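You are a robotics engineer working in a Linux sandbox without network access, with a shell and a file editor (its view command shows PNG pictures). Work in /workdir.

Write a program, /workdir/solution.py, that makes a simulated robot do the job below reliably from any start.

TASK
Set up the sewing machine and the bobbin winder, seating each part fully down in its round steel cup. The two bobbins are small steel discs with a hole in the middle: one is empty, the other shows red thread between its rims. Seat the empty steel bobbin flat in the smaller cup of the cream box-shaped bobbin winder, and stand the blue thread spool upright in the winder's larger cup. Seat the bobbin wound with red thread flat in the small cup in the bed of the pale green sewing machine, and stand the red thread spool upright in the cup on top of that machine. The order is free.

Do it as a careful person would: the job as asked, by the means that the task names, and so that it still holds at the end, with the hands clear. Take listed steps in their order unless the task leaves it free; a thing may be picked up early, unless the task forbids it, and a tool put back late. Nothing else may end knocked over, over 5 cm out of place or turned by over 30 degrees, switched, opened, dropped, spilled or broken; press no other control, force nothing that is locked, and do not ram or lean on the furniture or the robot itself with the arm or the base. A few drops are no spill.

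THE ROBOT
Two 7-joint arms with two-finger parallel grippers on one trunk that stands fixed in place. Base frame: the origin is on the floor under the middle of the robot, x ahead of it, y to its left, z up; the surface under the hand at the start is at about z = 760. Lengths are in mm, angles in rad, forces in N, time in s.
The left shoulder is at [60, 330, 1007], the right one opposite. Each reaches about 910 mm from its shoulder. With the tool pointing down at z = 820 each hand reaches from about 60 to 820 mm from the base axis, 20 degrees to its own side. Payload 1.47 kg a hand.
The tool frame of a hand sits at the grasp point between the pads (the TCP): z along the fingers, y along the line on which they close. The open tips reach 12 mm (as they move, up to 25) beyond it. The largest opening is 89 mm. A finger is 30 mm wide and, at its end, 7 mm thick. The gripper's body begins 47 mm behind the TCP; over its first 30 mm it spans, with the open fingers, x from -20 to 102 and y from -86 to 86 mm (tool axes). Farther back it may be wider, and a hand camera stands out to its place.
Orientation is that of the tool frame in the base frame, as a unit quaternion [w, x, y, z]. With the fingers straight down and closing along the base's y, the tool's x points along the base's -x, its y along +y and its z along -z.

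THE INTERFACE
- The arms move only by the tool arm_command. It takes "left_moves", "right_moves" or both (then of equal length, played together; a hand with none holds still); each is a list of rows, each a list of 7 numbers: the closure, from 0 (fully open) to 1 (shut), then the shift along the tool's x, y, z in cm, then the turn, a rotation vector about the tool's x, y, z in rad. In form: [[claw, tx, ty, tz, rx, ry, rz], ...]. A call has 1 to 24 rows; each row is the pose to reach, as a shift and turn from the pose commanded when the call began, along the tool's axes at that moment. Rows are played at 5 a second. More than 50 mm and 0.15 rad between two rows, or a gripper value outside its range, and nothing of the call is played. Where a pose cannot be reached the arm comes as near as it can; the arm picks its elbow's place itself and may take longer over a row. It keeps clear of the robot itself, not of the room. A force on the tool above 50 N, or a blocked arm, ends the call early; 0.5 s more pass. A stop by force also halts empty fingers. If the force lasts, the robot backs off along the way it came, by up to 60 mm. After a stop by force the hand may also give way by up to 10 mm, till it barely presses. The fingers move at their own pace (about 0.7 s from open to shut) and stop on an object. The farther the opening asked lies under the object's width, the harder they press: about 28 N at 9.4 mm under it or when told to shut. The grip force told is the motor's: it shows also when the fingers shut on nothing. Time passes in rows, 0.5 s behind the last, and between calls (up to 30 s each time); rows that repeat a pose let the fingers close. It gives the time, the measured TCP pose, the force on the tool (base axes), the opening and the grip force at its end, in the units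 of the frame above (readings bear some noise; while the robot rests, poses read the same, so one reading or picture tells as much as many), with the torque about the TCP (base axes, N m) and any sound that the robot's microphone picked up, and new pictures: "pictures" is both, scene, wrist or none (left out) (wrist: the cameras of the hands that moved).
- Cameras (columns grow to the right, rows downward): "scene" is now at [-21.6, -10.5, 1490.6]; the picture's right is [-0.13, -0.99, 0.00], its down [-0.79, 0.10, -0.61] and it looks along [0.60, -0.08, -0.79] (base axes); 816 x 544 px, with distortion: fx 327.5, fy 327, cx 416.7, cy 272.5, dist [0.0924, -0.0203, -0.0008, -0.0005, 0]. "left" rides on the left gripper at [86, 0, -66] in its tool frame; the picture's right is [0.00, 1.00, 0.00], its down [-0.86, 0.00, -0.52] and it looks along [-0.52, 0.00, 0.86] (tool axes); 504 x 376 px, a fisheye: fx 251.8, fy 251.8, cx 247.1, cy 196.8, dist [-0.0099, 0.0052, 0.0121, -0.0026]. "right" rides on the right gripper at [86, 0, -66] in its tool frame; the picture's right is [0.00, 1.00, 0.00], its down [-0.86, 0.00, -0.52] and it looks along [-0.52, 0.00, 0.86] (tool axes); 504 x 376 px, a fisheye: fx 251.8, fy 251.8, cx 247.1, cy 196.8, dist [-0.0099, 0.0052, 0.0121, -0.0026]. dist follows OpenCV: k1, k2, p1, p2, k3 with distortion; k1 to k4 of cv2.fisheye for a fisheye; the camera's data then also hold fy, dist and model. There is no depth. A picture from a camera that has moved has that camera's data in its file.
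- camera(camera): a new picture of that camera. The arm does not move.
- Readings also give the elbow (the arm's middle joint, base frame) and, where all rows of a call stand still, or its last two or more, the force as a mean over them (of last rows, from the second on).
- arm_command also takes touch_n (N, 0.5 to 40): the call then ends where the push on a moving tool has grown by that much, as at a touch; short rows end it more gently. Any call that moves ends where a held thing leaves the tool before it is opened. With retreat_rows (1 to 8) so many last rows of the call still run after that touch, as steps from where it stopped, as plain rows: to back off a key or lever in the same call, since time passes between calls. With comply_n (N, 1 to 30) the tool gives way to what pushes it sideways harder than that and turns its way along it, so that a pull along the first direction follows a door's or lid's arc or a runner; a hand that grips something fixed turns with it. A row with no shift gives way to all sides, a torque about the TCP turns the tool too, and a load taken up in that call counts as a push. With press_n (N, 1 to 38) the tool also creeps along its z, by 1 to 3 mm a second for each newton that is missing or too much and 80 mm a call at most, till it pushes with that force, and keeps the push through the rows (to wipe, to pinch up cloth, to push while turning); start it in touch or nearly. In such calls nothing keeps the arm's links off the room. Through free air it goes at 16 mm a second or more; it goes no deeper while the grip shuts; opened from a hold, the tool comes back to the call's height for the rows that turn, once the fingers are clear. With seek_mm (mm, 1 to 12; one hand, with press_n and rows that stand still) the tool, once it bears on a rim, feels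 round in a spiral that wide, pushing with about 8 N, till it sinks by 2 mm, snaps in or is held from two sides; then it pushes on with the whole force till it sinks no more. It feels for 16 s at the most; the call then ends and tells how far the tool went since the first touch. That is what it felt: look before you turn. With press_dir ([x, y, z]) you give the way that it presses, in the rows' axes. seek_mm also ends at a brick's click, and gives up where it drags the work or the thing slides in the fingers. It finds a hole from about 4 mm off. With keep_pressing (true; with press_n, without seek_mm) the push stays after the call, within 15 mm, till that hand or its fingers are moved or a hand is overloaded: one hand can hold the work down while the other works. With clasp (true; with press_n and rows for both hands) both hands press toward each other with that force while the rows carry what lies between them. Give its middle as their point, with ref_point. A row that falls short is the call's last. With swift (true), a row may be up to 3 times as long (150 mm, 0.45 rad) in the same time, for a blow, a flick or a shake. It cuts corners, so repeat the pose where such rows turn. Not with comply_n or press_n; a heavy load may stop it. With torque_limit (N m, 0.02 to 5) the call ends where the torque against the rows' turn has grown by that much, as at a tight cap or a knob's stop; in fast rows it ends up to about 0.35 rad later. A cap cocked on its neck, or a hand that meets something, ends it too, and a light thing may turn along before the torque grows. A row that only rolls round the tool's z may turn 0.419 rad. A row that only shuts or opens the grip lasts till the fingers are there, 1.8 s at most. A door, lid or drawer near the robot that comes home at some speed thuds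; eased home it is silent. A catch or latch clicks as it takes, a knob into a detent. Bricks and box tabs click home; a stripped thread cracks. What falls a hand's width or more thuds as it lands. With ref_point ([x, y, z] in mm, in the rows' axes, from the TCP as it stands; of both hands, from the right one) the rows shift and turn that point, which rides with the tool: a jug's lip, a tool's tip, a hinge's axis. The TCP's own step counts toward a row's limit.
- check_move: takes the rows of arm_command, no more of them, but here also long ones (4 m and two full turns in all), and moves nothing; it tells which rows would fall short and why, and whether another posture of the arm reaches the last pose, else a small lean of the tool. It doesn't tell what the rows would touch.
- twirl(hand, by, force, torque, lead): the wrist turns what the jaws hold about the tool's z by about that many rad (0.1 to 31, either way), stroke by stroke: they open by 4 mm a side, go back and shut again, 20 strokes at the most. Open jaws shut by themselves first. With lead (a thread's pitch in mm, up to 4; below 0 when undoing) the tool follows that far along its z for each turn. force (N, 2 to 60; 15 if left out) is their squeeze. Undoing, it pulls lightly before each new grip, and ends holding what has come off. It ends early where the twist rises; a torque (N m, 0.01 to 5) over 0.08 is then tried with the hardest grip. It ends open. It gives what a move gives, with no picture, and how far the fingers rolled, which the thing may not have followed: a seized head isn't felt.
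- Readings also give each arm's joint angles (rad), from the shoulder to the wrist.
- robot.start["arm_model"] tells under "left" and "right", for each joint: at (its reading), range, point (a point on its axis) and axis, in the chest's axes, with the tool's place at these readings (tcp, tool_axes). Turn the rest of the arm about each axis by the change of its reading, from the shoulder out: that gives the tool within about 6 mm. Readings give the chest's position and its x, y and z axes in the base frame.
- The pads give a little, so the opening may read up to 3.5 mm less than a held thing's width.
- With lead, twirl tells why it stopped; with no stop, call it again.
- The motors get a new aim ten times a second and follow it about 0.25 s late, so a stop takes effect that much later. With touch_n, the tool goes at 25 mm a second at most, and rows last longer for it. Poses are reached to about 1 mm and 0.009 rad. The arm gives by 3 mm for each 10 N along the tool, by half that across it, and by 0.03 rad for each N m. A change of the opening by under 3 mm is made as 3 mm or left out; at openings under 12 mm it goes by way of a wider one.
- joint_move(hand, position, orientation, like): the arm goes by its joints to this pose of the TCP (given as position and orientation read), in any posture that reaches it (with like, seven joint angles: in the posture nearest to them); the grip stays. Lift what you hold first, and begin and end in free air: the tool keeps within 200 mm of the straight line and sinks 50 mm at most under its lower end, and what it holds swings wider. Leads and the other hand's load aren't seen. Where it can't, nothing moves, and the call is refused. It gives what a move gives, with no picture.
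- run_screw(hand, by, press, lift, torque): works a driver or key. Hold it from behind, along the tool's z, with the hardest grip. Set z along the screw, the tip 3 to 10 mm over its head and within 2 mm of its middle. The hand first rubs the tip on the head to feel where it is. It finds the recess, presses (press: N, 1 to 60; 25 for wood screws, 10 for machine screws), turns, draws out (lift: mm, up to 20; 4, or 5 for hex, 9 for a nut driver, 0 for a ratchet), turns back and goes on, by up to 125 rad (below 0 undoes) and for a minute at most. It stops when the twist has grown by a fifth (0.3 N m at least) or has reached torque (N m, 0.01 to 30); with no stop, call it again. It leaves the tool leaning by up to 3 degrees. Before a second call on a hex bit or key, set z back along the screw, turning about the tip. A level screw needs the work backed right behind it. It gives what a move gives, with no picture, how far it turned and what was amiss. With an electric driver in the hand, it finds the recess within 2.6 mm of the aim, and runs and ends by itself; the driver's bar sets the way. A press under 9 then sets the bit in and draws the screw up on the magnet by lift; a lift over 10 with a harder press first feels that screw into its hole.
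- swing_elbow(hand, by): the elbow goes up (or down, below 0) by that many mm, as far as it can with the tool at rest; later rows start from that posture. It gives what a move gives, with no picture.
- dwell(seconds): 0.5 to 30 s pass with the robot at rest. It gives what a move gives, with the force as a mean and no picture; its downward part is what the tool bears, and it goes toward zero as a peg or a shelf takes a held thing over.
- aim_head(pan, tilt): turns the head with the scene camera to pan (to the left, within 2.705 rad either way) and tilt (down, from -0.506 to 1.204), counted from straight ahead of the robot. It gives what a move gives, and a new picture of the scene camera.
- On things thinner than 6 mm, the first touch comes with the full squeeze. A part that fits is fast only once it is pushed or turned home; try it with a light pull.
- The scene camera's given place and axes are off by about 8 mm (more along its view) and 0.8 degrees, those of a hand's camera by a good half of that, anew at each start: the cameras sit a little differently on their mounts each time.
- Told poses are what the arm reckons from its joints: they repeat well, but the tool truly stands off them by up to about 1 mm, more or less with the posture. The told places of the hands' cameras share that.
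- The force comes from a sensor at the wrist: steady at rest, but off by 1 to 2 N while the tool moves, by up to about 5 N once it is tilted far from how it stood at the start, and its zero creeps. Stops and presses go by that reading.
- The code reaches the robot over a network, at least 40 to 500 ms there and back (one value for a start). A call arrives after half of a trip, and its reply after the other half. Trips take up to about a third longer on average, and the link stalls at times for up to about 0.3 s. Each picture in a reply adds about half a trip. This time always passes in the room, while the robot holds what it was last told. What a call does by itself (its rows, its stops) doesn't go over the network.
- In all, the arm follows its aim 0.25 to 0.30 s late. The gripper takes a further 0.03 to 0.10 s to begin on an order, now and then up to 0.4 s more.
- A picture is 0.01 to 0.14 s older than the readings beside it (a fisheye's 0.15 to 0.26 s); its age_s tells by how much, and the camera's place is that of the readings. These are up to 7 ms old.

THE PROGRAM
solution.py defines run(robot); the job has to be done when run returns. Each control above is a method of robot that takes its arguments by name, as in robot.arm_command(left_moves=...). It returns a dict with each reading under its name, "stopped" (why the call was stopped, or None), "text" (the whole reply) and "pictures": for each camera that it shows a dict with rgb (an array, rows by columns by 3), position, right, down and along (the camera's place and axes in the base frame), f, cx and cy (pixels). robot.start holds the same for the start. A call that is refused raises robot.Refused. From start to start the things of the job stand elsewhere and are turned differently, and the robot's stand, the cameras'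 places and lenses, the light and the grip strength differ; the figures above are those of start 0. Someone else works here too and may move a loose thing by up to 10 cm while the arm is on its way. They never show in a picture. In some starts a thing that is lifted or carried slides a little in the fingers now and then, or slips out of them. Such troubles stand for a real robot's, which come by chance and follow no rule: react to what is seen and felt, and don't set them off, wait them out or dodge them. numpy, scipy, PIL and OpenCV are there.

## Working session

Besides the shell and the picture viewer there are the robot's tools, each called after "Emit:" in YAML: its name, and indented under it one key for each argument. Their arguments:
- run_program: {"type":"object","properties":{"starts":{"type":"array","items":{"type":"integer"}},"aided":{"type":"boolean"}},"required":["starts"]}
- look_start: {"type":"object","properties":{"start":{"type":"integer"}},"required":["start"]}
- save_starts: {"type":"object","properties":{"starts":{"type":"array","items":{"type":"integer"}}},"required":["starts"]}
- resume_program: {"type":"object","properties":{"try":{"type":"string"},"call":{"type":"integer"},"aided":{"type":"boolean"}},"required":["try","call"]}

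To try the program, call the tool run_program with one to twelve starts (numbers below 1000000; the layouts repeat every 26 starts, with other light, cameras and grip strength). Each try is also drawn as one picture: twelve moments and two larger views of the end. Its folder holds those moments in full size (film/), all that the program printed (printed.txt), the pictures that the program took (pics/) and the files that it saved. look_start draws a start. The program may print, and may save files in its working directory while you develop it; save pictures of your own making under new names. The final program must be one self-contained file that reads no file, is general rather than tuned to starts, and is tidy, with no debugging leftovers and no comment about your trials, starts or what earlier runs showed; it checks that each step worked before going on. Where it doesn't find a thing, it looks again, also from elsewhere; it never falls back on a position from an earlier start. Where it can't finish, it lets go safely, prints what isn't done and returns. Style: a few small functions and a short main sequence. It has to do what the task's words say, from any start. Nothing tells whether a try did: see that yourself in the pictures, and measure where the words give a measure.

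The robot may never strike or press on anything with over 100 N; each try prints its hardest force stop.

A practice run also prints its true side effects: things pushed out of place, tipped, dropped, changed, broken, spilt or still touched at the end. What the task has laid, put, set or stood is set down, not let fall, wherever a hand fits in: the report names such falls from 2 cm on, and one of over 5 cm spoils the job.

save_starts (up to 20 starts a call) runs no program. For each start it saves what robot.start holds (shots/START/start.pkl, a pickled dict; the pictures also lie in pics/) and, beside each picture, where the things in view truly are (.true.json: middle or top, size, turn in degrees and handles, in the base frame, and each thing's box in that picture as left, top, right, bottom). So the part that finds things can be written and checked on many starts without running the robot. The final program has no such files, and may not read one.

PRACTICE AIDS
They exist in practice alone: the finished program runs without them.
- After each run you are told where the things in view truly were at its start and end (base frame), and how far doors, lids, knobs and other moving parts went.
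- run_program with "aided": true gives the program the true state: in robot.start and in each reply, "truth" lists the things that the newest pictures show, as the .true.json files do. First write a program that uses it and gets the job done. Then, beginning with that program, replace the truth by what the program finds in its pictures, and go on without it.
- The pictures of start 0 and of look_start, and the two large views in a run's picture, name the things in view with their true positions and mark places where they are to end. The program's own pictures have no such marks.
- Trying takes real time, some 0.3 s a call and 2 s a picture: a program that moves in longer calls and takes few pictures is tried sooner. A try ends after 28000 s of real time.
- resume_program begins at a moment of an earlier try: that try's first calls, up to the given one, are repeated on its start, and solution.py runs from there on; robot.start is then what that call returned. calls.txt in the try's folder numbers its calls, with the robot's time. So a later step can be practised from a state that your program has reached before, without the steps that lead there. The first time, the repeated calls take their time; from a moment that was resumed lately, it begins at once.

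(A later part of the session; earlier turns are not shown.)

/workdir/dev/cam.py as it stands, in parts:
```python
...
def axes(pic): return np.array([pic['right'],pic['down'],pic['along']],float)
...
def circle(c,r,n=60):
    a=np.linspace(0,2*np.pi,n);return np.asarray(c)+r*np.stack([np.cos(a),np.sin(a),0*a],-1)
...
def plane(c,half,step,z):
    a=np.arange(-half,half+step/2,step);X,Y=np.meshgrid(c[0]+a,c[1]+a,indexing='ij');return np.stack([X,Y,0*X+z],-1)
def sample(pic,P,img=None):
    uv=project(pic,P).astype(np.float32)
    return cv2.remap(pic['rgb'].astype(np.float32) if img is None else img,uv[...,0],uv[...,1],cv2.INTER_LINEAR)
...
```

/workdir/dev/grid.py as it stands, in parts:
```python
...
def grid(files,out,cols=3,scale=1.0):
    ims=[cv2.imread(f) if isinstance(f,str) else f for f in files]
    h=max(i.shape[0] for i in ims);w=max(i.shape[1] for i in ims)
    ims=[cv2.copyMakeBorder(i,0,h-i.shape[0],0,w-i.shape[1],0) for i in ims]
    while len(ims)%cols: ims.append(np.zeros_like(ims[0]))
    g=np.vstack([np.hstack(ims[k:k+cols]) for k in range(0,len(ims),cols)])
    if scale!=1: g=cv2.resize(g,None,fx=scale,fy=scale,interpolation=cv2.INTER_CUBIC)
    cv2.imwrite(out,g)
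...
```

View /workdir/dev/a.png

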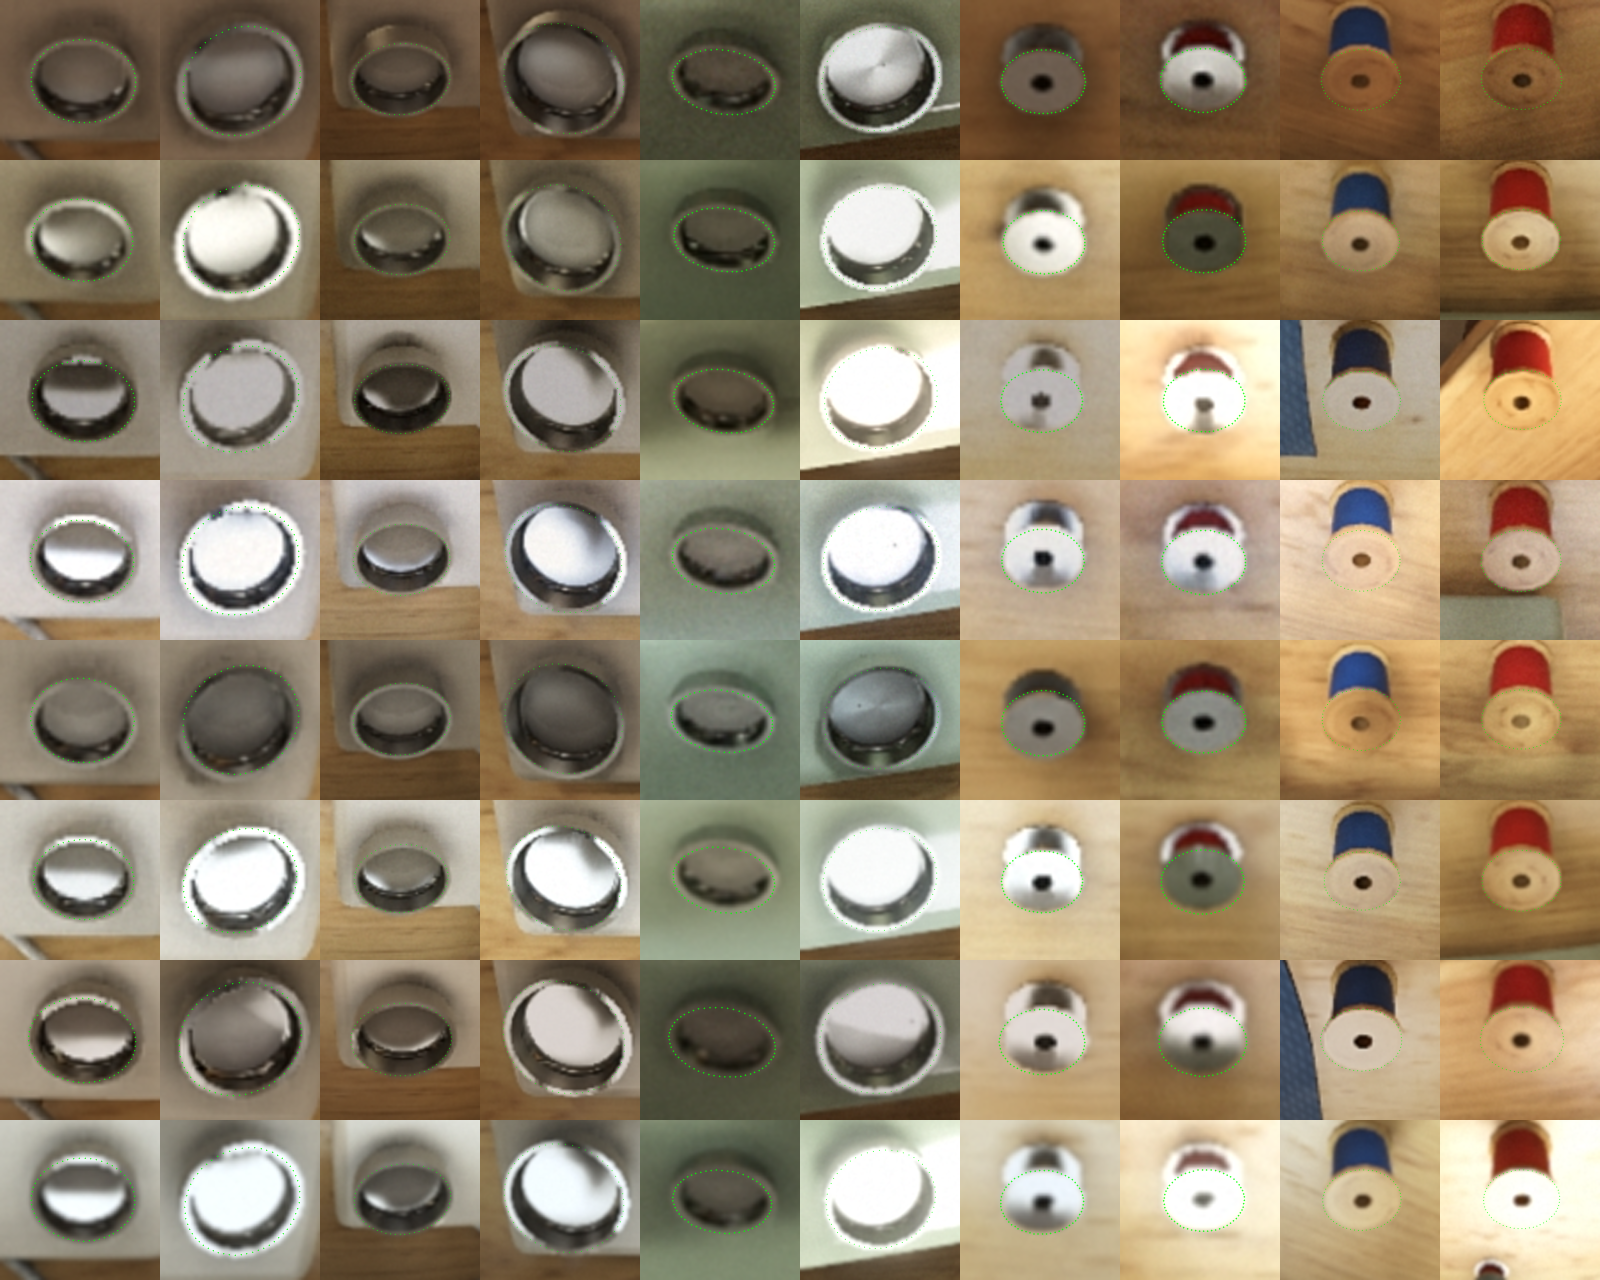

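```bash
cd /workdir; cat > dev/t5.py <<'E'
import pickle,sys,glob;sys.path.insert(0,'dev')
from cam import *
np.set_printoptions(suppress=True,linewidth=200,precision=2)
def ch(c): c=np.log(np.asarray(c)+8);return np.array([c[0]-c[1],c[2]-c[1]])
rows=[]
for s in range(26):
    st=pickle.load(open(f'shots/{s}/start.pkl','rb'))
    T={}
    for c in ('scene','left','right'):
        for t in json.load(open(f'shots/{s}/pics/000_{c}.true.json'))['things'] if (json:=__import__('json')) else 0: T[t['name']]=np.array(t.get('centre',t.get('top')))
    for side in ('left','right'):
        p=st['pictures'][side]
        med=lambda P:np.median(sample(p,np.asarray(P).reshape(1,-1,3)).reshape(-1,3),0)
        wood=med(plane([440,p['position'][1]],110,5,760))
        w=(T["bobbin winder's chuck"]+T["bobbin winder's spool cup"])/2
        cream=med(circle(w+[-25,0,-2],8));green=med(circle(T["sewing machine's bobbin cup"],24));den=med(circle(w+[-170,-68,-40],25))
        rows.append(np.r_[wood[1],ch(wood),ch(cream),ch(green),ch(den)])
R=np.array(rows)
print('G wood cream green denim')
for q in (0,5,50,95,100): print(q,np.percentile(R,q,axis=0),np.percentile(R[:,3:]-np.tile(R[:,1:3],3),q,axis=0))
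rows={}
for f in sorted(glob.glob('data/008*.pkl')):
    L=pickle.load(open(f,'rb'))
    for l in L:
        if l['tag'].startswith('top'):
            n=l['tag'][4:];t=[t for t in l['truth'] if t['name']==n]
            if not t or t[0]['tilt']: continue
            c=np.array(t[0]['centre']);d=l['pic']['position']-c;d[2]=0;d/=np.linalg.norm(d)
            p=l['pic'];g=lambda P:sample(p,np.asarray(P).reshape(1,-1,3)).reshape(-1,3).mean(0)
            b=g(c+d*(13 if 'spool' in n else 8.5)-[0,0,1]);top=g(circle(c+[0,0,t[0]['size'][2]/2],t[0]['size'][0]/3))
            rows.setdefault(n,[]).append(np.r_[b,ch(b),top[1],ch(top)])
for n,R in rows.items():
    print(n)
    for q in (0,50,100): print('  ',np.percentile(R,q,axis=0))
E
python3 dev/t5.py
cat > dev/t1.py <<'E'
import pickle,sys,glob;sys.path.insert(0,'dev')
from cam import *;from grid import grid
ims=[]
for s in (1,4):
    L=pickle.load(open(f'data/008_start{s}.pkl','rb'))
    i=[k for k,l in enumerate(L) if l['tag']=='lost'][0]
    ims+=[l['pic']['rgb'][...,::-1] for l in L[i:i+3]]
for s,n in ((7,'bare steel bobbin'),(14,'red bobbin'),(6,'red bobbin')):
    L=pickle.load(open(f'data/008_start{s}.pkl','rb'))
    q=[cv2.resize(l['pic']['rgb'][165:290,205:290,::-1],None,fx=1.48,fy=1.48*2,interpolation=cv2.INTER_CUBIC) for l in L if l['tag'] in [k+' '+n for k in ('held','over','seated','done')]]
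    ims.append(np.hstack(q))
grid(ims,'dev/a.png',3)
E
python3 dev/t1.py
```

```text
G wood cream green denim
0 [87.5   0.05 -0.56 -0.03 -0.24 -0.13 -0.29 -0.37  0.19] [-0.2   0.11 -0.35 -0.04 -0.53  0.47]
5 [105.54   0.07  -0.52  -0.    -0.22  -0.1   -0.27  -0.34   0.22] [-0.18  0.14 -0.31  0.03 -0.5   0.55]
50 [151.15   0.16  -0.34   0.04  -0.11  -0.06  -0.22  -0.29   0.29] [-0.13  0.26 -0.24  0.15 -0.45  0.65]
95 [223.63   0.32  -0.22   0.16  -0.01   0.02  -0.11  -0.16   0.37] [-0.06  0.34 -0.15  0.32 -0.39  0.77]
100 [233.88   0.36  -0.13   0.18  -0.     0.02  -0.09  -0.14   0.41] [-0.04  0.38 -0.12  0.32 -0.38  0.79]
blue thread spool
   [29.   33.72 50.1  -0.42  0.33 84.53  0.06 -0.53]
   [ 34.7   48.37  82.52  -0.32   0.43 174.57   0.13  -0.24]
   [ 52.77  84.28 146.61  -0.07   0.56 200.06   0.43  -0.09]
bare steel bobbin
   [49.08 41.97 33.83  0.04 -0.2  91.44 -0.02 -0.15]
   [ 73.61  67.34  54.87   0.08  -0.14 183.54   0.01  -0.03]
   [ 93.61  88.23  80.67   0.14  -0.08 235.23   0.14   0.01]
red thread spool
   [109.34  22.41  15.91   1.2   -0.36  84.81  -0.    -0.53]
   [134.93  28.51  20.13   1.35  -0.27 168.35   0.2   -0.34]
   [166.38  38.13  29.31   1.48  -0.13 254.57   0.38  -0.02]
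red bobbin
   [64.12 13.21  9.5   0.31 -0.3  71.32 -0.03 -0.27]
   [ 89.72  31.03  26.41   0.87  -0.17 167.2   -0.    -0.05]
   [153.62 110.31 102.     1.31   0.07 254.71   0.04   0.01]
```

View /workdir/dev/a.png

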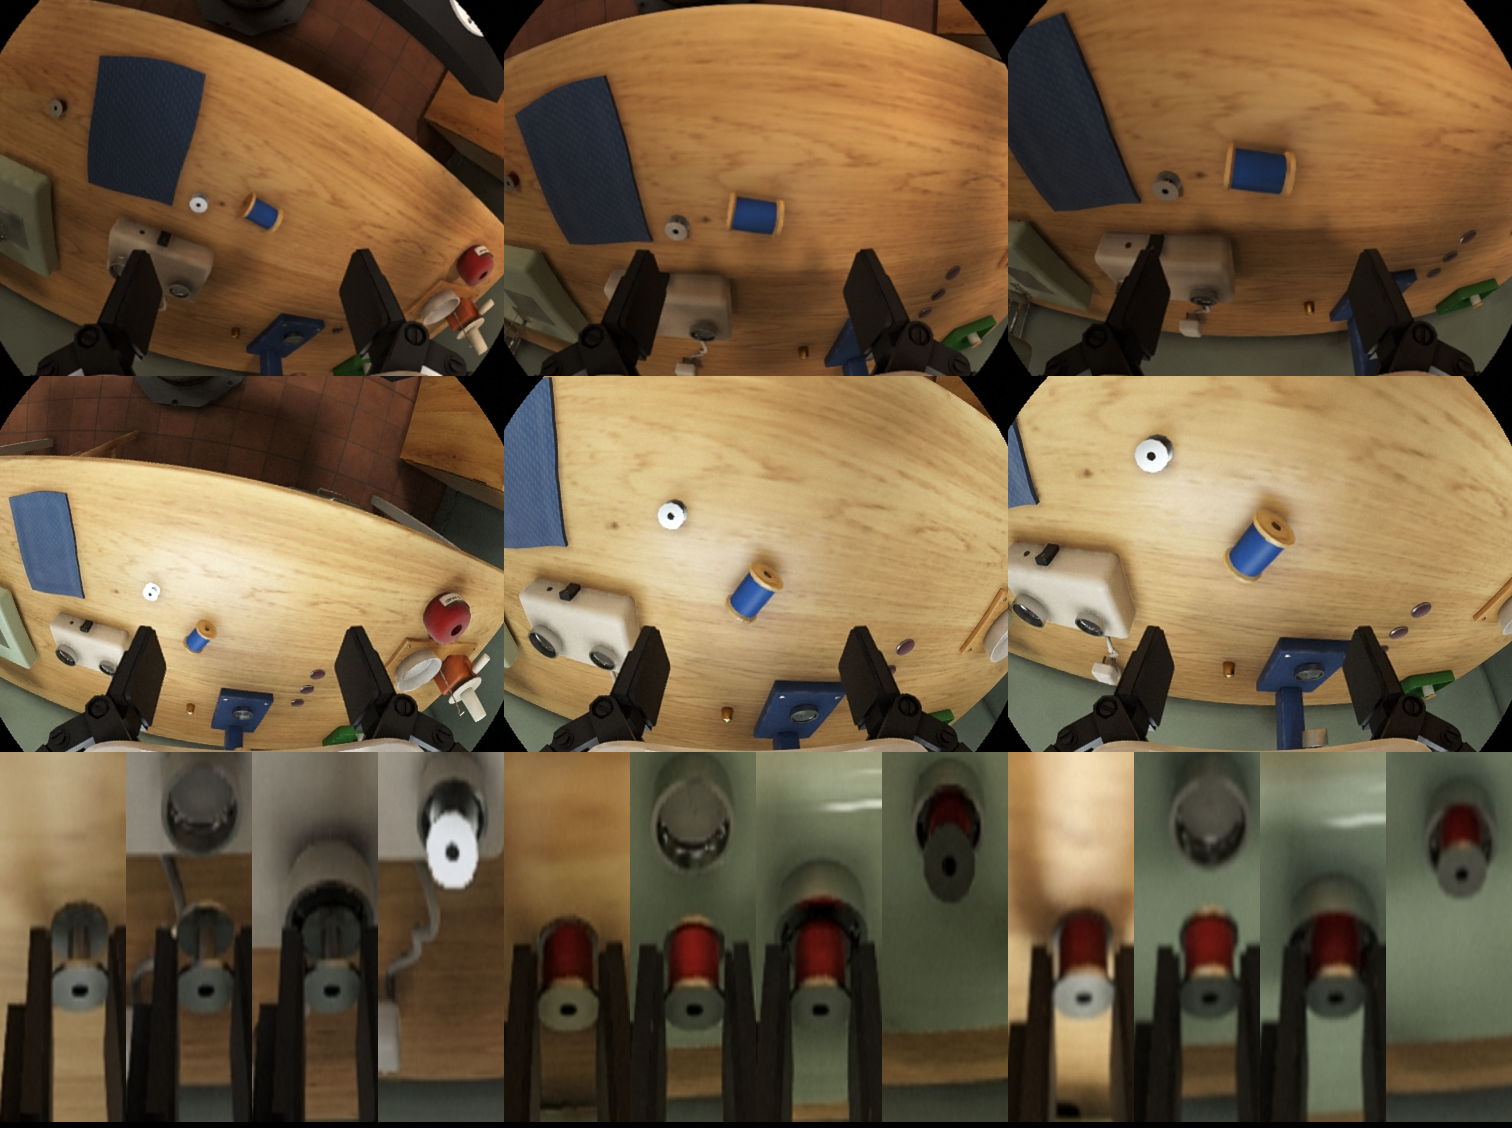

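```bash
cd /workdir; cat > dev/vis.py <<'E'
import numpy as np, cv2, itertools
from collections import namedtuple
from scipy.spatial.transform import Rotation
TABLE=760.
EPS=[0.1];SIG=[0.8];OFF=[20]
def unit(v): return v/(np.linalg.norm(v,axis=-1,keepdims=True)+1e-9)
def blur(im,s): return cv2.GaussianBlur(im,(0,0),s)
def features(picture):
    log=np.log(blur(picture['rgb'].astype(np.float32),SIG[0])+OFF[0])
    gy,gx=np.gradient(log,axis=(0,1))
    g=gx+1j*gy
    size=np.sqrt((abs(g)**2).mean(2))+1e-6
    edge=(g*g).mean(2)/size/(size+EPS[0])
    v,u=np.indices(size.shape);u=u-picture['cx'];v=v-picture['cy']
    free=(np.hypot(u,v)<260)&((v<28)|((abs(u)<62)&(v<120)))
    r,g,b=np.log(blur(picture['rgb'].astype(np.float32),0.8)+8).transpose(2,0,1)
    return np.dstack([edge.real,edge.imag,(r+g+b)/3,r-g,b-g,free]).astype(np.float32)
class View:
    def __init__(s,pic):
        s.pic=pic;s.position=np.array(pic['position']);s.axes=np.array([pic['right'],pic['down'],pic['along']]);s.image=features(pic)
    def project(s,P):
        c=(P-s.position)@s.axes.T;p=s.pic;k=p['dist']
        r=np.hypot(c[...,0],c[...,1])+1e-9;t=np.arctan2(r,c[...,2]);t2=t*t
        m=t*(1+t2*(k[0]+t2*(k[1]+t2*(k[2]+t2*k[3]))))/r
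        return (p['cx']+p['f']*m*c[...,0])+1j*(p['cy']+p['fy']*m*c[...,1])
    def at(s,uv):
        return np.moveaxis(cv2.remap(s.image,uv.real.astype(np.float32),uv.imag.astype(np.float32),cv2.INTER_LINEAR),-1,0)
def frame(view,poses):
    c=poses[:,None,:3];yaw,tilt=poses[:,3:4],poses[:,4:5]
    axis=np.stack([np.sin(tilt)*np.cos(yaw),np.sin(tilt)*np.sin(yaw),np.cos(tilt)],-1)
    sight=unit(view.position-c);facing=(axis*sight).sum(-1,keepdims=True)
    axis=axis*np.where(facing<0,-1,1);side=unit(np.cross(axis,sight))
    return c,axis,np.cross(side,axis),side,abs(facing[:,0,0])
def arc(fr,r,h,a0=-180,a1=180,n=24):
    c,axis,near,side,_=fr
    a=np.radians(np.linspace(a0,a1,2*n+1))[:,None]
    return c+h*axis+r*(np.cos(a)*near+np.sin(a)*side)
def edge(view,points):
    uv=view.project(points);t=uv[:,2::2]-uv[:,:-2:2];f=view.at(uv[:,1::2])
    return -((f[0]-1j*f[1])*(t/abs(t))**2).real.mean(1)
def climb(score,pose,spans,levels=4,n=7):
    grid=np.array(list(itertools.product(*[np.linspace(-s,s,n) if s else [0] for s in spans])))
    for k in range(levels):
        poses=pose+grid*0.4**k;v=score(poses);pose=poses[v.argmax()]
    return v.max(),pose
E
cat > dev/data.py <<'E'
import pickle,glob,numpy as np
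np.set_printoptions(suppress=True,linewidth=200,precision=2)
def load(pat='data/*.pkl'):
    for f in sorted(glob.glob(pat)):
        L=pickle.load(open(f,'rb'));T={}
        for l in L[::-1]:
            l['T']={t['name']:t for t in l['truth'] or []}
            T.update({t['name']:np.array(t.get('centre',t.get('top'))) for t in l['truth'] or []})
        yield f,L,T
CUPS={"bobbin winder's chuck":('w',12.5,6),"bobbin winder's spool cup":('w',18,11),"sewing machine's bobbin cup":('mb',12.5,6),"sewing machine's spool cup":('ms',18,11)}
PARTS={'bare steel bobbin':(10.5,12),'red bobbin':(10.5,12),'blue thread spool':(16,42),'red thread spool':(16,42)}
E
cat > dev/t6.py <<'E'
import sys;sys.path.insert(0,'dev')
from vis import *;from data import *
D=list(load())
# profile of edge strength over (radius,height) at the true places
for name,(tag,r,h) in CUPS.items():
    V=[(View(l['pic']),T[name]) for f,L,T in D for l in L if l['tag']==tag]
    for nm,(a0,a1) in (('far',(120,240)),('side',(60,120)),('near',(-60,60))):
        rs=np.arange(r-2,r+4.1,.25);o=[]
        for hh in (0,h):
            pr=np.array([np.mean([edge(v,arc(frame(v,np.r_[c,0,0][None]),x,hh,a0,a1))[0] for v,c in V]) for x in rs])
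            o.append([(float(rs[i]),round(float(pr[i]),2)) for i in range(1,len(rs)-1) if pr[i]>max(pr[i-1],pr[i+1])])
        print(name,nm,o)
for name,(r,h) in PARTS.items():
    V=[(View(l['pic']),np.array(l['T'][name]['centre'])) for f,L,T in D for l in L if l['tag']=='top '+name and name in l['T'] and l['T'][name]['tilt']==0]
    rs=np.arange(1,r+3,.25);o=[]
    for hh,a in ((h/2,180),(-h/2,60)):
        pr=np.array([np.mean([edge(v,arc(frame(v,np.r_[c,0,0][None]),x,hh,-a,a))[0] for v,c in V]) for x in rs])
        o.append([(float(rs[i]),round(float(pr[i]),2)) for i in range(1,len(rs)-1) if pr[i]>max(pr[i-1],pr[i+1])])
    print(name,o)
E
python3 dev/t6.py
```

```text
bobbin winder's chuck far [[(12.0, 0.49)], [(13.25, 0.5)]]
bobbin winder's chuck side [[(11.5, 0.23), (15.0, 0.31)], [(10.75, 0.22), (13.5, 0.48)]]
bobbin winder's chuck near [[(12.75, 0.27)], [(13.5, 0.32), (15.5, 0.39)]]
bobbin winder's spool cup far [[(16.75, 0.55)], [(18.75, 0.53)]]
bobbin winder's spool cup side [[(17.5, 0.29), (20.75, 0.22)], [(18.75, 0.59)]]
bobbin winder's spool cup near [[(20.5, 0.14)], [(19.5, 0.36)]]
sewing machine's bobbin cup far [[(11.5, 0.42)], [(12.25, 0.6)]]
sewing machine's bobbin cup side [[(10.75, 0.12), (12.75, 0.08), (13.5, 0.08), (16.0, 0.18)], [(13.25, 0.53), (15.5, 0.22)]]
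sewing machine's bobbin cup near [[(11.25, 0.38), (16.25, 0.41)], [(16.25, 0.42)]]
sewing machine's spool cup far [[(16.5, 0.51)], [(18.5, 0.56), (21.25, 0.39)]]
sewing machine's spool cup side [[(17.5, 0.29), (20.25, 0.24)], [(18.75, 0.36), (21.0, 0.39)]]
sewing machine's spool cup near [[(16.25, 0.25), (20.75, 0.12)], [(19.0, 0.29), (21.25, 0.4)]]
bare steel bobbin [[(2.25, 0.61), (10.25, 0.36)], [(2.25, 0.45), (7.25, 0.22), (10.25, 0.3)]]
red bobbin [[(2.25, 0.62), (10.5, 0.36)], [(3.25, 0.49), (7.25, 0.62), (10.5, 0.35)]]
blue thread spool [[(3.5, 0.65), (11.25, 0.05), (16.0, 0.24)], [(2.0, 0.07), (10.25, 0.63), (15.25, 0.29), (15.75, 0.29)]]
red thread spool [[(3.25, 0.67), (7.25, 0.07), (10.5, 0.06), (15.75, 0.37)], [(3.25, 0.04), (10.5, 0.66), (16.25, 0.37)]]
```

```bash
cd /workdir; cat > dev/t7.py <<'E'
import sys;sys.path.insert(0,'dev')
from vis import *;from data import *
D=list(load())
G={12.5:(13.25,11.75),18:(18.75,16.7)}
for eps in (0.05,0.15):
  EPS[0]=eps
  for name,(tag,r,h) in CUPS.items():
    V=[([View(l['pic']) for l in L if l['tag']==tag],T[name]) for f,L,T in D]
    for mode in ('rimfar+floor','rim+floor','rimfar','rim+floor z'):
        def sc(views,P):
            s=0
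            for v in views:
                fr=frame(v,P)
                s=s+(edge(v,arc(fr,G[r][0],h,60,300)) if 'far' in mode else edge(v,arc(fr,G[r][0],h)))
                if 'floor' in mode: s=s+.5*edge(v,arc(fr,G[r][1],0,120,240))
            return s/len(views)
        R=[climb(lambda P:sc(views,P),np.r_[c+[2,-1,0],0,0],[6,6,3*('z' in mode),0,0],n=9) for views,c in V]
        E=np.array([p[:3]-c for (s,p),(v,c) in zip(R,V)])
        print(eps,name[-18:],mode,E.mean(0),E.std(0),abs(E).max(0),'%.2f'%min(s for s,p in R))
  for name,(r,h) in PARTS.items():
    V=[(View(l['pic']),np.array(l['T'][name]['centre'])) for f,L,T in D for l in L if l['tag']=='top '+name and name in l['T'] and l['T'][name]['tilt']==0 and abs(l['T'][name]['centre'][1]-l['p'][1])<30]
    def sc(v,P):
        fr=frame(v,P);return edge(v,arc(fr,r,h/2))+edge(v,arc(fr,r*.215,h/2))
    R=[climb(lambda P:sc(v,P),np.r_[c+[2,-1,0],0,0],[5,5,0,0,0],n=11) for v,c in V]
    E=np.array([p[:2]-c[:2] for (s,p),(v,c) in zip(R,V)])
    print(eps,name,E.mean(0),E.std(0),abs(E).max(0),'%.2f'%min(s for s,p in R))
E
python3 dev/t7.py
```

```text
0.05 bin winder's chuck rimfar+floor [0.11 0.28 0.  ] [0.49 0.6  0.  ] [0.96 1.59 0.  ] 0.76
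0.05 bin winder's chuck rim+floor [0.13 0.17 0.  ] [0.47 0.55 0.  ] [0.96 1.5  0.  ] 0.70
0.05 bin winder's chuck rimfar [0.13 0.17 0.  ] [0.56 0.5  0.  ] [1.14 1.2  0.  ] 0.59
0.05 bin winder's chuck rim+floor z [-0.33 -0.03  0.69] [0.5  0.59 0.48] [1.1  1.34 1.66] 0.71
0.05 winder's spool cup rimfar+floor [0.01 0.03 0.  ] [0.52 0.61 0.  ] [0.86 1.4  0.  ] 0.91
0.05 winder's spool cup rim+floor [ 0.12 -0.    0.  ] [0.54 0.59 0.  ] [1.1 1.3 0. ] 0.83
0.05 winder's spool cup rimfar [0.07 0.11 0.  ] [0.66 0.63 0.  ] [1.2  1.34 0.  ] 0.69
0.05 winder's spool cup rim+floor z [-0.2   0.05  0.36] [0.85 0.63 0.74] [2.   1.54 2.08] 0.84
0.05 chine's bobbin cup rimfar+floor [-0.72  0.26  0.  ] [0.7  0.39 0.  ] [1.5  0.96 0.  ] 0.83
0.05 chine's bobbin cup rim+floor [-0.75  0.3   0.  ] [0.79 0.4  0.  ] [1.74 1.1  0.  ] 0.70
0.05 chine's bobbin cup rimfar [-0.83  0.23  0.  ] [0.67 0.42 0.  ] [1.6  0.96 0.  ] 0.62
0.05 chine's bobbin cup rim+floor z [-0.46  0.28 -0.26] [0.62 0.43 0.39] [1.7  1.1  1.15] 0.70
0.05 achine's spool cup rimfar+floor [-0.46 -0.03  0.  ] [0.28 0.34 0.  ] [1.   0.74 0.  ] 0.82
0.05 achine's spool cup rim+floor [-0.41 -0.35  0.  ] [0.36 0.58 0.  ] [0.86 1.5  0.  ] 0.75
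0.05 achine's spool cup rimfar [-0.42  0.03  0.  ] [0.27 0.35 0.  ] [0.95 0.74 0.  ] 0.60
0.05 achine's spool cup rim+floor z [-2.42 -0.05  2.36] [1.11 0.39 1.26] [4.37 0.64 4.75] 0.88
0.05 bare steel bobbin [ 0.23 -0.  ] [0.61 0.36] [1.4 0.9] 1.08
0.05 red bobbin [-0.09 -0.09] [0.53 0.16] [1.16 0.4 ] 1.02
0.05 blue thread spool [ 0.07 -0.08] [0.75 0.49] [1.24 0.9 ] 1.01
0.05 red thread spool [-0.09 -0.09] [0.38 0.34] [0.62 0.87] 1.07
0.15 bin winder's chuck rimfar+floor [0.17 0.2  0.  ] [0.49 0.51 0.  ] [1.   1.26 0.  ] 0.56
0.15 bin winder's chuck rim+floor [0.14 0.16 0.  ] [0.47 0.53 0.  ] [1.  1.4 0. ] 0.48
0.15 bin winder's chuck rimfar [0.13 0.12 0.  ] [0.54 0.48 0.  ] [1.1 1.1 0. ] 0.44
0.15 bin winder's chuck rim+floor z [-0.37 -0.08  0.8 ] [0.5  0.53 0.42] [0.9  1.15 1.72] 0.49
0.15 winder's spool cup rimfar+floor [0.08 0.05 0.  ] [0.51 0.61 0.  ] [1.  1.4 0. ] 0.64
0.15 winder's spool cup rim+floor [ 0.14 -0.    0.  ] [0.53 0.58 0.  ] [1.1  1.26 0.  ] 0.56
0.15 winder's spool cup rimfar [-0.    0.16  0.  ] [0.59 0.64 0.  ] [1.1  1.36 0.  ] 0.49
0.15 winder's spool cup rim+floor z [-0.07  0.04  0.28] [0.57 0.62 0.58] [1.1  1.5  0.97] 0.57
0.15 chine's bobbin cup rimfar+floor [-0.74  0.26  0.  ] [0.7  0.39 0.  ] [1.5  0.96 0.  ] 0.53
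0.15 chine's bobbin cup rim+floor [-0.7   0.28  0.  ] [0.73 0.36 0.  ] [1.7  0.86 0.  ] 0.43
0.15 chine's bobbin cup rimfar [-1.    0.26  0.  ] [0.63 0.38 0.  ] [1.7  0.96 0.  ] 0.41
0.15 chine's bobbin cup rim+floor z [-0.28  0.23 -0.39] [0.62 0.38 0.32] [1.36 0.86 1.  ] 0.43
0.15 achine's spool cup rimfar+floor [-0.45  0.01  0.  ] [0.25 0.32 0.  ] [0.9  0.64 0.  ] 0.59
0.15 achine's spool cup rim+floor [-0.42 -0.1   0.  ] [0.31 0.38 0.  ] [1.   0.76 0.  ] 0.51
0.15 achine's spool cup rimfar [-0.51  0.06  0.  ] [0.26 0.34 0.  ] [0.9  0.74 0.  ] 0.43
0.15 achine's spool cup rim+floor z [-1.87 -0.1   1.88] [0.99 0.32 1.19] [4.37 0.54 4.75] 0.59
0.15 bare steel bobbin [ 0.15 -0.01] [0.61 0.36] [1.34 0.9 ] 0.78
0.15 red bobbin [-0.15 -0.07] [0.52 0.16] [1.1 0.4] 0.64
0.15 blue thread spool [ 0.09 -0.06] [0.71 0.42] [1.24 0.76] 0.64
0.15 red thread spool [-0.14 -0.1 ] [0.38 0.35] [0.62 0.9 ] 0.68
```

```bash
cd /workdir; cat >> dev/vis.py <<'E'

from scipy import ndimage
def ramp(x,lo,hi): return np.clip((x-lo)/(hi-lo),0,1)
def colour(view,points): return view.at(view.project(points))[2:5]
TINT={'red':lambda a,b:ramp(a,.4,.75),'blue':lambda a,b:ramp(b,.05,.3),'steel':lambda a,b:ramp(np.maximum(a,b+.2),.45,.25),
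 'green':lambda a,b:ramp(-a-b,.1,.2)*ramp(a,.15,.05),'cream':lambda a,b:ramp(-a-b,.24,.14)*ramp(a-b,.6,.4)*ramp(b,.2,.05)}
def tint(view,points,name): return TINT[name](*colour(view,points)[1:]).mean(1)
Part=namedtuple('Part','name radius height core tint')
Cup=namedtuple('Cup','name mouth floor depth z tint')
def part_score(part,view,poses):
    fr=frame(view,poses);r,h=part.radius,part.height/2
    rims=edge(view,arc(fr,r,h,n=16))+.5*edge(view,arc(fr,r,-h,-70,70,6))
    face=colour(view,arc(fr,.55*r,h,n=4));hole=colour(view,arc(fr,0,h,n=1))[0].mean(1)
    dark=ramp(face[0].min(1)-hole,0,.3)*ramp(fr[4],.1,.3)
    thread=tint(view,np.hstack([arc(fr,part.core,k*h,-45,45,2) for k in (-.6,-.2,.2)]),part.tint)
    plain=TINT['steel'](*face[1:]).mean(1) if r<12 else 1
    return np.stack([rims,edge(view,arc(fr,.215*r,h,n=8)),dark,thread,plain+0*dark])
def cup_score(cup,view,poses):
    fr=frame(view,poses)
    rims=edge(view,arc(fr,cup.mouth,cup.depth,60,300,16))+.5*edge(view,arc(fr,cup.floor,0,120,240,8))
    return np.stack([rims,tint(view,arc(fr,cup.mouth+9,0,-110,110,4),cup.tint),1-tint(view,arc(fr,cup.floor/2,cup.depth/2,n=2),'red')])
def overall(f,views,poses):
    w=np.array([v.at(v.project(poses[:,None,:3]))[5][:,0] for v in views])
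    return (np.array([f(v,poses) for v in views])*w[:,None]).sum(0)/(w.sum(0)+.3)
def blobs(views,z,radius,count=30,step=3.):
    X,Y=np.meshgrid(np.arange(200,800,step),np.arange(-700,700,step),indexing='ij');P=np.stack([X,Y,0*X+z],-1)
    total=0;seen=.5
    for v in views:
        f=v.at(v.project(P));free=ndimage.minimum_filter(f[5],9)
        im=blur(np.dstack([.5*f[2],f[3],f[4]]),.6*radius/step)
        (xx,xy),(_,yy)=[np.gradient(g,axis=(0,1)) for g in np.gradient(im,axis=(0,1))]
        total=total+free*np.maximum(xx*yy-xy*xy,0).sum(2)**.25;seen=seen+free
    m=blur(total/seen,1);peaks=np.nonzero(m==ndimage.maximum_filter(m,5))
    return P[peaks][np.argsort(-m[peaks])[:count]]
THINGS={'bare steel bobbin':Part('b',10.4,12,4,'steel'),'red bobbin':Part('r',10.4,12,8.5,'red'),'blue thread spool':Part('bs',16,42,13,'blue'),'red thread spool':Part('rs',16,42,13,'red'),
"bobbin winder's chuck":Cup('c',13.25,11.75,6,804,'cream'),"bobbin winder's spool cup":Cup('c',18.75,16.7,11,803,'cream'),"sewing machine's bobbin cup":Cup('c',13,11.6,5.5,813,'green'),"sewing machine's spool cup":Cup('c',18.6,16.6,11,1028,'green')}
E
cat > dev/t8.py <<'E'
import sys,time;sys.path.insert(0,'dev')
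from vis import *;from data import *
EPS[0]=.1
out={}
for f,L,T in load():
    for side in ('left','right'):
        cal=[l for l in L if l['tag']=='cal' and l['side']==side];views=[View(l['pic']) for l in cal]
        for name,t in THINGS.items():
            if (side=='right')!=('red' in name or 'machine' in name): continue
            tr=[np.array(l['T'][name].get('centre',l['T'][name].get('top'))) for l in cal if name in l['T']]
            c=tr[-1] if tr else T[name];t0=time.time()
            if isinstance(t,Cup):
                B=blobs(views,t.z+t.depth/2,t.mouth,60);z=t.z;F=lambda v,P:cup_score(t,v,P);comb=lambda s:s[0]*(.3+.7*s[1])*s[2]
            else:
                z=TABLE+t.height/2;B=blobs(views,z,t.radius,60);F=lambda v,P:part_score(t,v,P);comb=lambda s:(s[0]+s[1]+s[2])*(.15+.85*s[3])*s[4]/2
            rank=np.nonzero(np.linalg.norm(B[:,:2]-c[:2],axis=1)<14)[0]
            R=[climb(lambda P:comb(overall(F,views,P)),np.r_[b[:2],z,0,0],[10,10,0,0,0],2,9) for b in B]
            good=[r for r in R if np.linalg.norm(r[1][:3]-c)<4];bad=max([r for r in R if np.linalg.norm(r[1][:3]-c)>=12],key=lambda r:r[0])
            g=max(good,key=lambda r:r[0]) if good else (0,np.r_[c,0,0])
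            out.setdefault(name,[]).append(f"{f[9:-4]} {rank[:1]} {np.linalg.norm(B[rank[:1],:2]-c[:2]):.0f} {g[0]:.2f} {overall(F,views,g[1][None])[:,0]} | {bad[0]:.2f} {(bad[1][:2]-T['bobbin winder'+chr(39)+'s chuck'][:2]).round()}")
for n,o in out.items(): print(n,*o,sep='\n  ')
E
time python3 dev/t8.py
```

```text
bare steel bobbin
  start0 [13] 2 0.78 [0.55 0.47 0.68 0.95 0.95] | 0.47 [-172. -236.]
  start1 [2] 2 0.91 [0.65 0.44 0.93 0.94 0.94] | 0.50 [-172. -218.]
  start14 [7] 2 0.89 [0.54 0.56 0.85 0.95 0.95] | 0.23 [ 58. -14.]
  start19 [17] 1 0.91 [0.49 0.56 0.95 0.95 0.95] | 0.27 [ 60. -20.]
  start2 [13] 2 0.94 [0.59 0.6  0.94 0.93 0.94] | 0.51 [-182. -258.]
  start3 [2] 3 0.92 [0.69 0.52 0.8  0.95 0.95] | 0.50 [-176. -214.]
  start4 [15] 4 0.83 [0.47 0.46 0.9  0.95 0.95] | 0.25 [-166. -337.]
  start5 [16] 2 0.91 [0.52 0.54 0.93 0.95 0.95] | 0.31 [-168. -324.]
  start6 [12] 2 0.83 [0.56 0.48 0.81 0.94 0.94] | 0.49 [-177. -250.]
  start7 [10] 1 0.90 [0.61 0.51 0.87 0.94 0.94] | 0.36 [-168. -272.]
  start8 [15] 2 0.64 [0.42 0.31 0.66 0.95 0.95] | 0.33 [-58. -40.]
blue thread spool
  start0 [0] 11 0.64 [0.4  0.57 0.93 0.68 0.93] | 0.13 [161. 271.]
  start1 [0] 13 0.50 [0.36 0.48 0.91 0.56 0.91] | 0.15 [163. 268.]
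  start14 [0] 11 0.61 [0.43 0.51 0.94 0.63 0.94] | 0.12 [179. 266.]
  start19 [] 0 0.35 [0.49 0.51 0.63 0.35 0.95] | 0.10 [ 84. 236.]
  start2 [1] 12 0.66 [0.32 0.6  0.94 0.71 0.94] | 0.18 [ 57. 227.]
  start3 [28] 11 0.31 [0.33 0.64 0.95 0.22 0.95] | 0.16 [ 98. 233.]
  start4 [0] 12 0.69 [0.37 0.52 0.93 0.78 0.93] | 0.17 [ 68. 232.]
  start5 [1] 13 0.60 [0.61 0.64 0.94 0.51 0.94] | 0.14 [ 83. 238.]
  start6 [1] 14 0.52 [0.44 0.52 0.91 0.54 0.91] | 0.11 [ 64. 223.]
  start7 [1] 13 0.62 [0.33 0.6  0.95 0.65 0.95] | 0.15 [ 86. 240.]
  start8 [1] 13 0.38 [0.35 0.44 0.87 0.45 0.87] | 0.11 [ 70. 204.]
bobbin winder's chuck
  start0 [29] 3 0.56 [0.71 0.87 0.87] | 0.43 [  0. -80.]
  start1 [] 0 0.00 [0.55 0.71 0.87] | 0.17 [  2. -87.]
  start14 [46] 11 0.41 [0.5  0.86 0.91] | 0.24 [  1. -89.]
  start19 [38] 4 0.64 [0.75 0.91 0.91] | 0.44 [ -4. -82.]
  start2 [36] 8 0.68 [0.8  0.91 0.91] | 0.40 [ -0. -87.]
  start3 [] 0 0.00 [0.31 0.87 0.87] | 0.26 [  6. -89.]
  start4 [] 0 0.00 [0.44 0.77 0.77] | 0.19 [-83. -34.]
  start5 [] 0 0.00 [0.46 0.77 0.77] | 0.37 [ -0. -82.]
  start6 [] 0 0.49 [0.6  0.89 0.89] | 0.36 [ -2. -81.]
  start7 [56] 4 0.54 [0.68 0.87 0.87] | 0.41 [ -2. -82.]
  start8 [] 0 0.00 [0.45 0.77 0.77] | 0.20 [-80. -30.]
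bobbin winder's spool cup
  start0 [23] 4 0.41 [0.65 0.74 0.77] | 0.28 [-5.  0.]
  start1 [34] 11 0.18 [0.35 0.5  0.77] | 0.17 [-7. -4.]
  start14 [20] 11 0.32 [0.41 0.81 0.91] | 0.25 [-7. -2.]
  start19 [] 0 0.59 [0.8  0.79 0.87] | 0.31 [-7.  6.]
  start2 [22] 11 0.50 [0.59 0.9  0.91] | 0.31 [-6.  5.]
  start3 [] 0 0.40 [0.65 0.71 0.77] | 0.17 [-66. 564.]
  start4 [] 0 0.00 [0.7  0.74 0.77] | 0.24 [-4.  4.]
  start5 [32] 2 0.38 [0.65 0.67 0.77] | 0.13 [-234.  -16.]
  start6 [19] 7 0.36 [0.43 0.88 0.91] | 0.29 [-2.  4.]
  start7 [33] 4 0.39 [0.61 0.77 0.77] | 0.32 [-8. -2.]
  start8 [] 0 0.00 [0.66 0.71 0.77] | 0.23 [2. 1.]
red bobbin
  start0 [3] 4 0.31 [0.64 0.53 0.77 0.22 0.95] | 0.07 [-262. -584.]
  start1 [3] 2 0.51 [0.6  0.46 0.87 0.49 0.93] | 0.03 [-182. -492.]
  start14 [3] 3 0.39 [0.62 0.51 0.8  0.33 0.94] | 0.09 [-145. -348.]
  start19 [1] 3 0.49 [0.65 0.53 0.89 0.41 0.95] | 0.06 [-287. -592.]
  start2 [2] 1 0.21 [0.61 0.6  0.95 0.07 0.92] | 0.11 [-114. -236.]
  start3 [1] 1 0.45 [0.66 0.54 0.93 0.35 0.95] | 0.10 [-234. -307.]
  start4 [2] 5 0.39 [0.64 0.5  0.89 0.3  0.95] | 0.08 [-136. -428.]
  start5 [4] 2 0.26 [0.57 0.47 0.79 0.18 0.94] | 0.06 [-271. -421.]
  start6 [1] 1 0.14 [0.55 0.53 0.87 0.   0.95] | 0.10 [-272. -226.]
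  start7 [2] 1 0.23 [0.57 0.56 0.94 0.1  0.95] | 0.05 [-123. -339.]
  start8 [11] 6 0.14 [0.35 0.34 0.61 0.09 0.94] | 0.08 [-106. -196.]
red thread spool
  start0 [] 0 0.76 [0.53 0.45 0.75 0.93 0.94] | 0.06 [ 34. -48.]
  start1 [0] 13 0.82 [0.39 0.56 0.93 0.93 0.93] | 0.07 [-317.  -58.]
  start14 [3] 11 0.85 [0.59 0.65 0.94 0.79 0.94] | 0.06 [ 32. -50.]
  start19 [0] 11 0.62 [0.44 0.36 0.87 0.84 0.87] | 0.07 [ 32. -55.]
  start2 [0] 13 0.87 [0.47 0.61 0.94 0.9  0.94] | 0.06 [ 26. -53.]
  start3 [33] 11 0.72 [0.36 0.65 0.95 0.73 0.95] | 0.08 [ 34. -56.]
  start4 [0] 12 0.89 [0.65 0.54 0.93 0.89 0.93] | 0.05 [  49. -598.]
  start5 [0] 11 0.76 [0.43 0.58 0.95 0.78 0.95] | 0.08 [ 39. -57.]
  start6 [5] 13 0.49 [0.41 0.54 0.9  0.49 0.93] | 0.05 [ 27. -50.]
  start7 [0] 14 0.93 [0.54 0.62 0.95 0.91 0.95] | 0.06 [ 34. -48.]
  start8 [0] 13 0.74 [0.46 0.48 0.91 0.87 0.91] | 0.08 [ 36. -54.]
sewing machine's bobbin cup
  start0 [5] 8 0.48 [0.56 0.91 0.91] | 0.28 [  20. -589.]
  start1 [10] 6 0.44 [0.51 0.91 0.91] | 0.27 [  22. -592.]
  start14 [8] 8 0.46 [0.52 0.93 0.93] | 0.28 [  68. -269.]
  start19 [5] 9 0.49 [0.55 0.93 0.93] | 0.25 [  66. -287.]
  start2 [3] 4 0.47 [0.64 0.71 0.93] | 0.19 [ -18. -584.]
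  start3 [3] 7 0.59 [0.67 0.93 0.93] | 0.44 [  82. -286.]
  start4 [2] 6 0.42 [0.54 0.87 0.87] | 0.12 [-106.  102.]
  start5 [14] 6 0.32 [0.37 0.91 0.91] | 0.39 [  99. -284.]
  start6 [1] 4 0.50 [0.57 0.92 0.93] | 0.26 [  64. -266.]
  start7 [3] 5 0.48 [0.56 0.91 0.91] | 0.27 [  20. -589.]
  start8 [3] 3 0.39 [0.5  0.87 0.87] | 0.15 [-5. -5.]
sewing machine's spool cup
  start0 [] 0 0.00 [0.53 0.77 0.77] | 0.13 [   2. -426.]
  start1 [] 0 0.00 [0. 0. 0.] | 0.12 [ -24. -452.]
  start14 [] 0 0.00 [0.37 0.77 0.77] | 0.17 [   7. -428.]
  start19 [] 0 0.00 [0.44 0.48 0.77] | 0.12 [-117. -292.]
  start2 [] 0 0.23 [0.6  0.27 0.77] | 0.13 [   4. -426.]
  start3 [] 0 0.00 [0. 0. 0.] | 0.16 [-116. -330.]
  start4 [] 0 0.00 [0. 0. 0.] | 0.13 [-170. -320.]
  start5 [] 0 0.00 [0. 0. 0.] | 0.11 [-114. -398.]
  start6 [16] 11 0.29 [0.48 0.7  0.77] | 0.14 [-144. -300.]
  start7 [] 0 0.00 [0.42 0.77 0.77] | 0.14 [  10. -424.]
  start8 [] 0 0.00 [0. 0. 0.] | 0.16 [-180. -318.]
real	1m12.681s
user	1m11.443s
sys	0m0.381s
```

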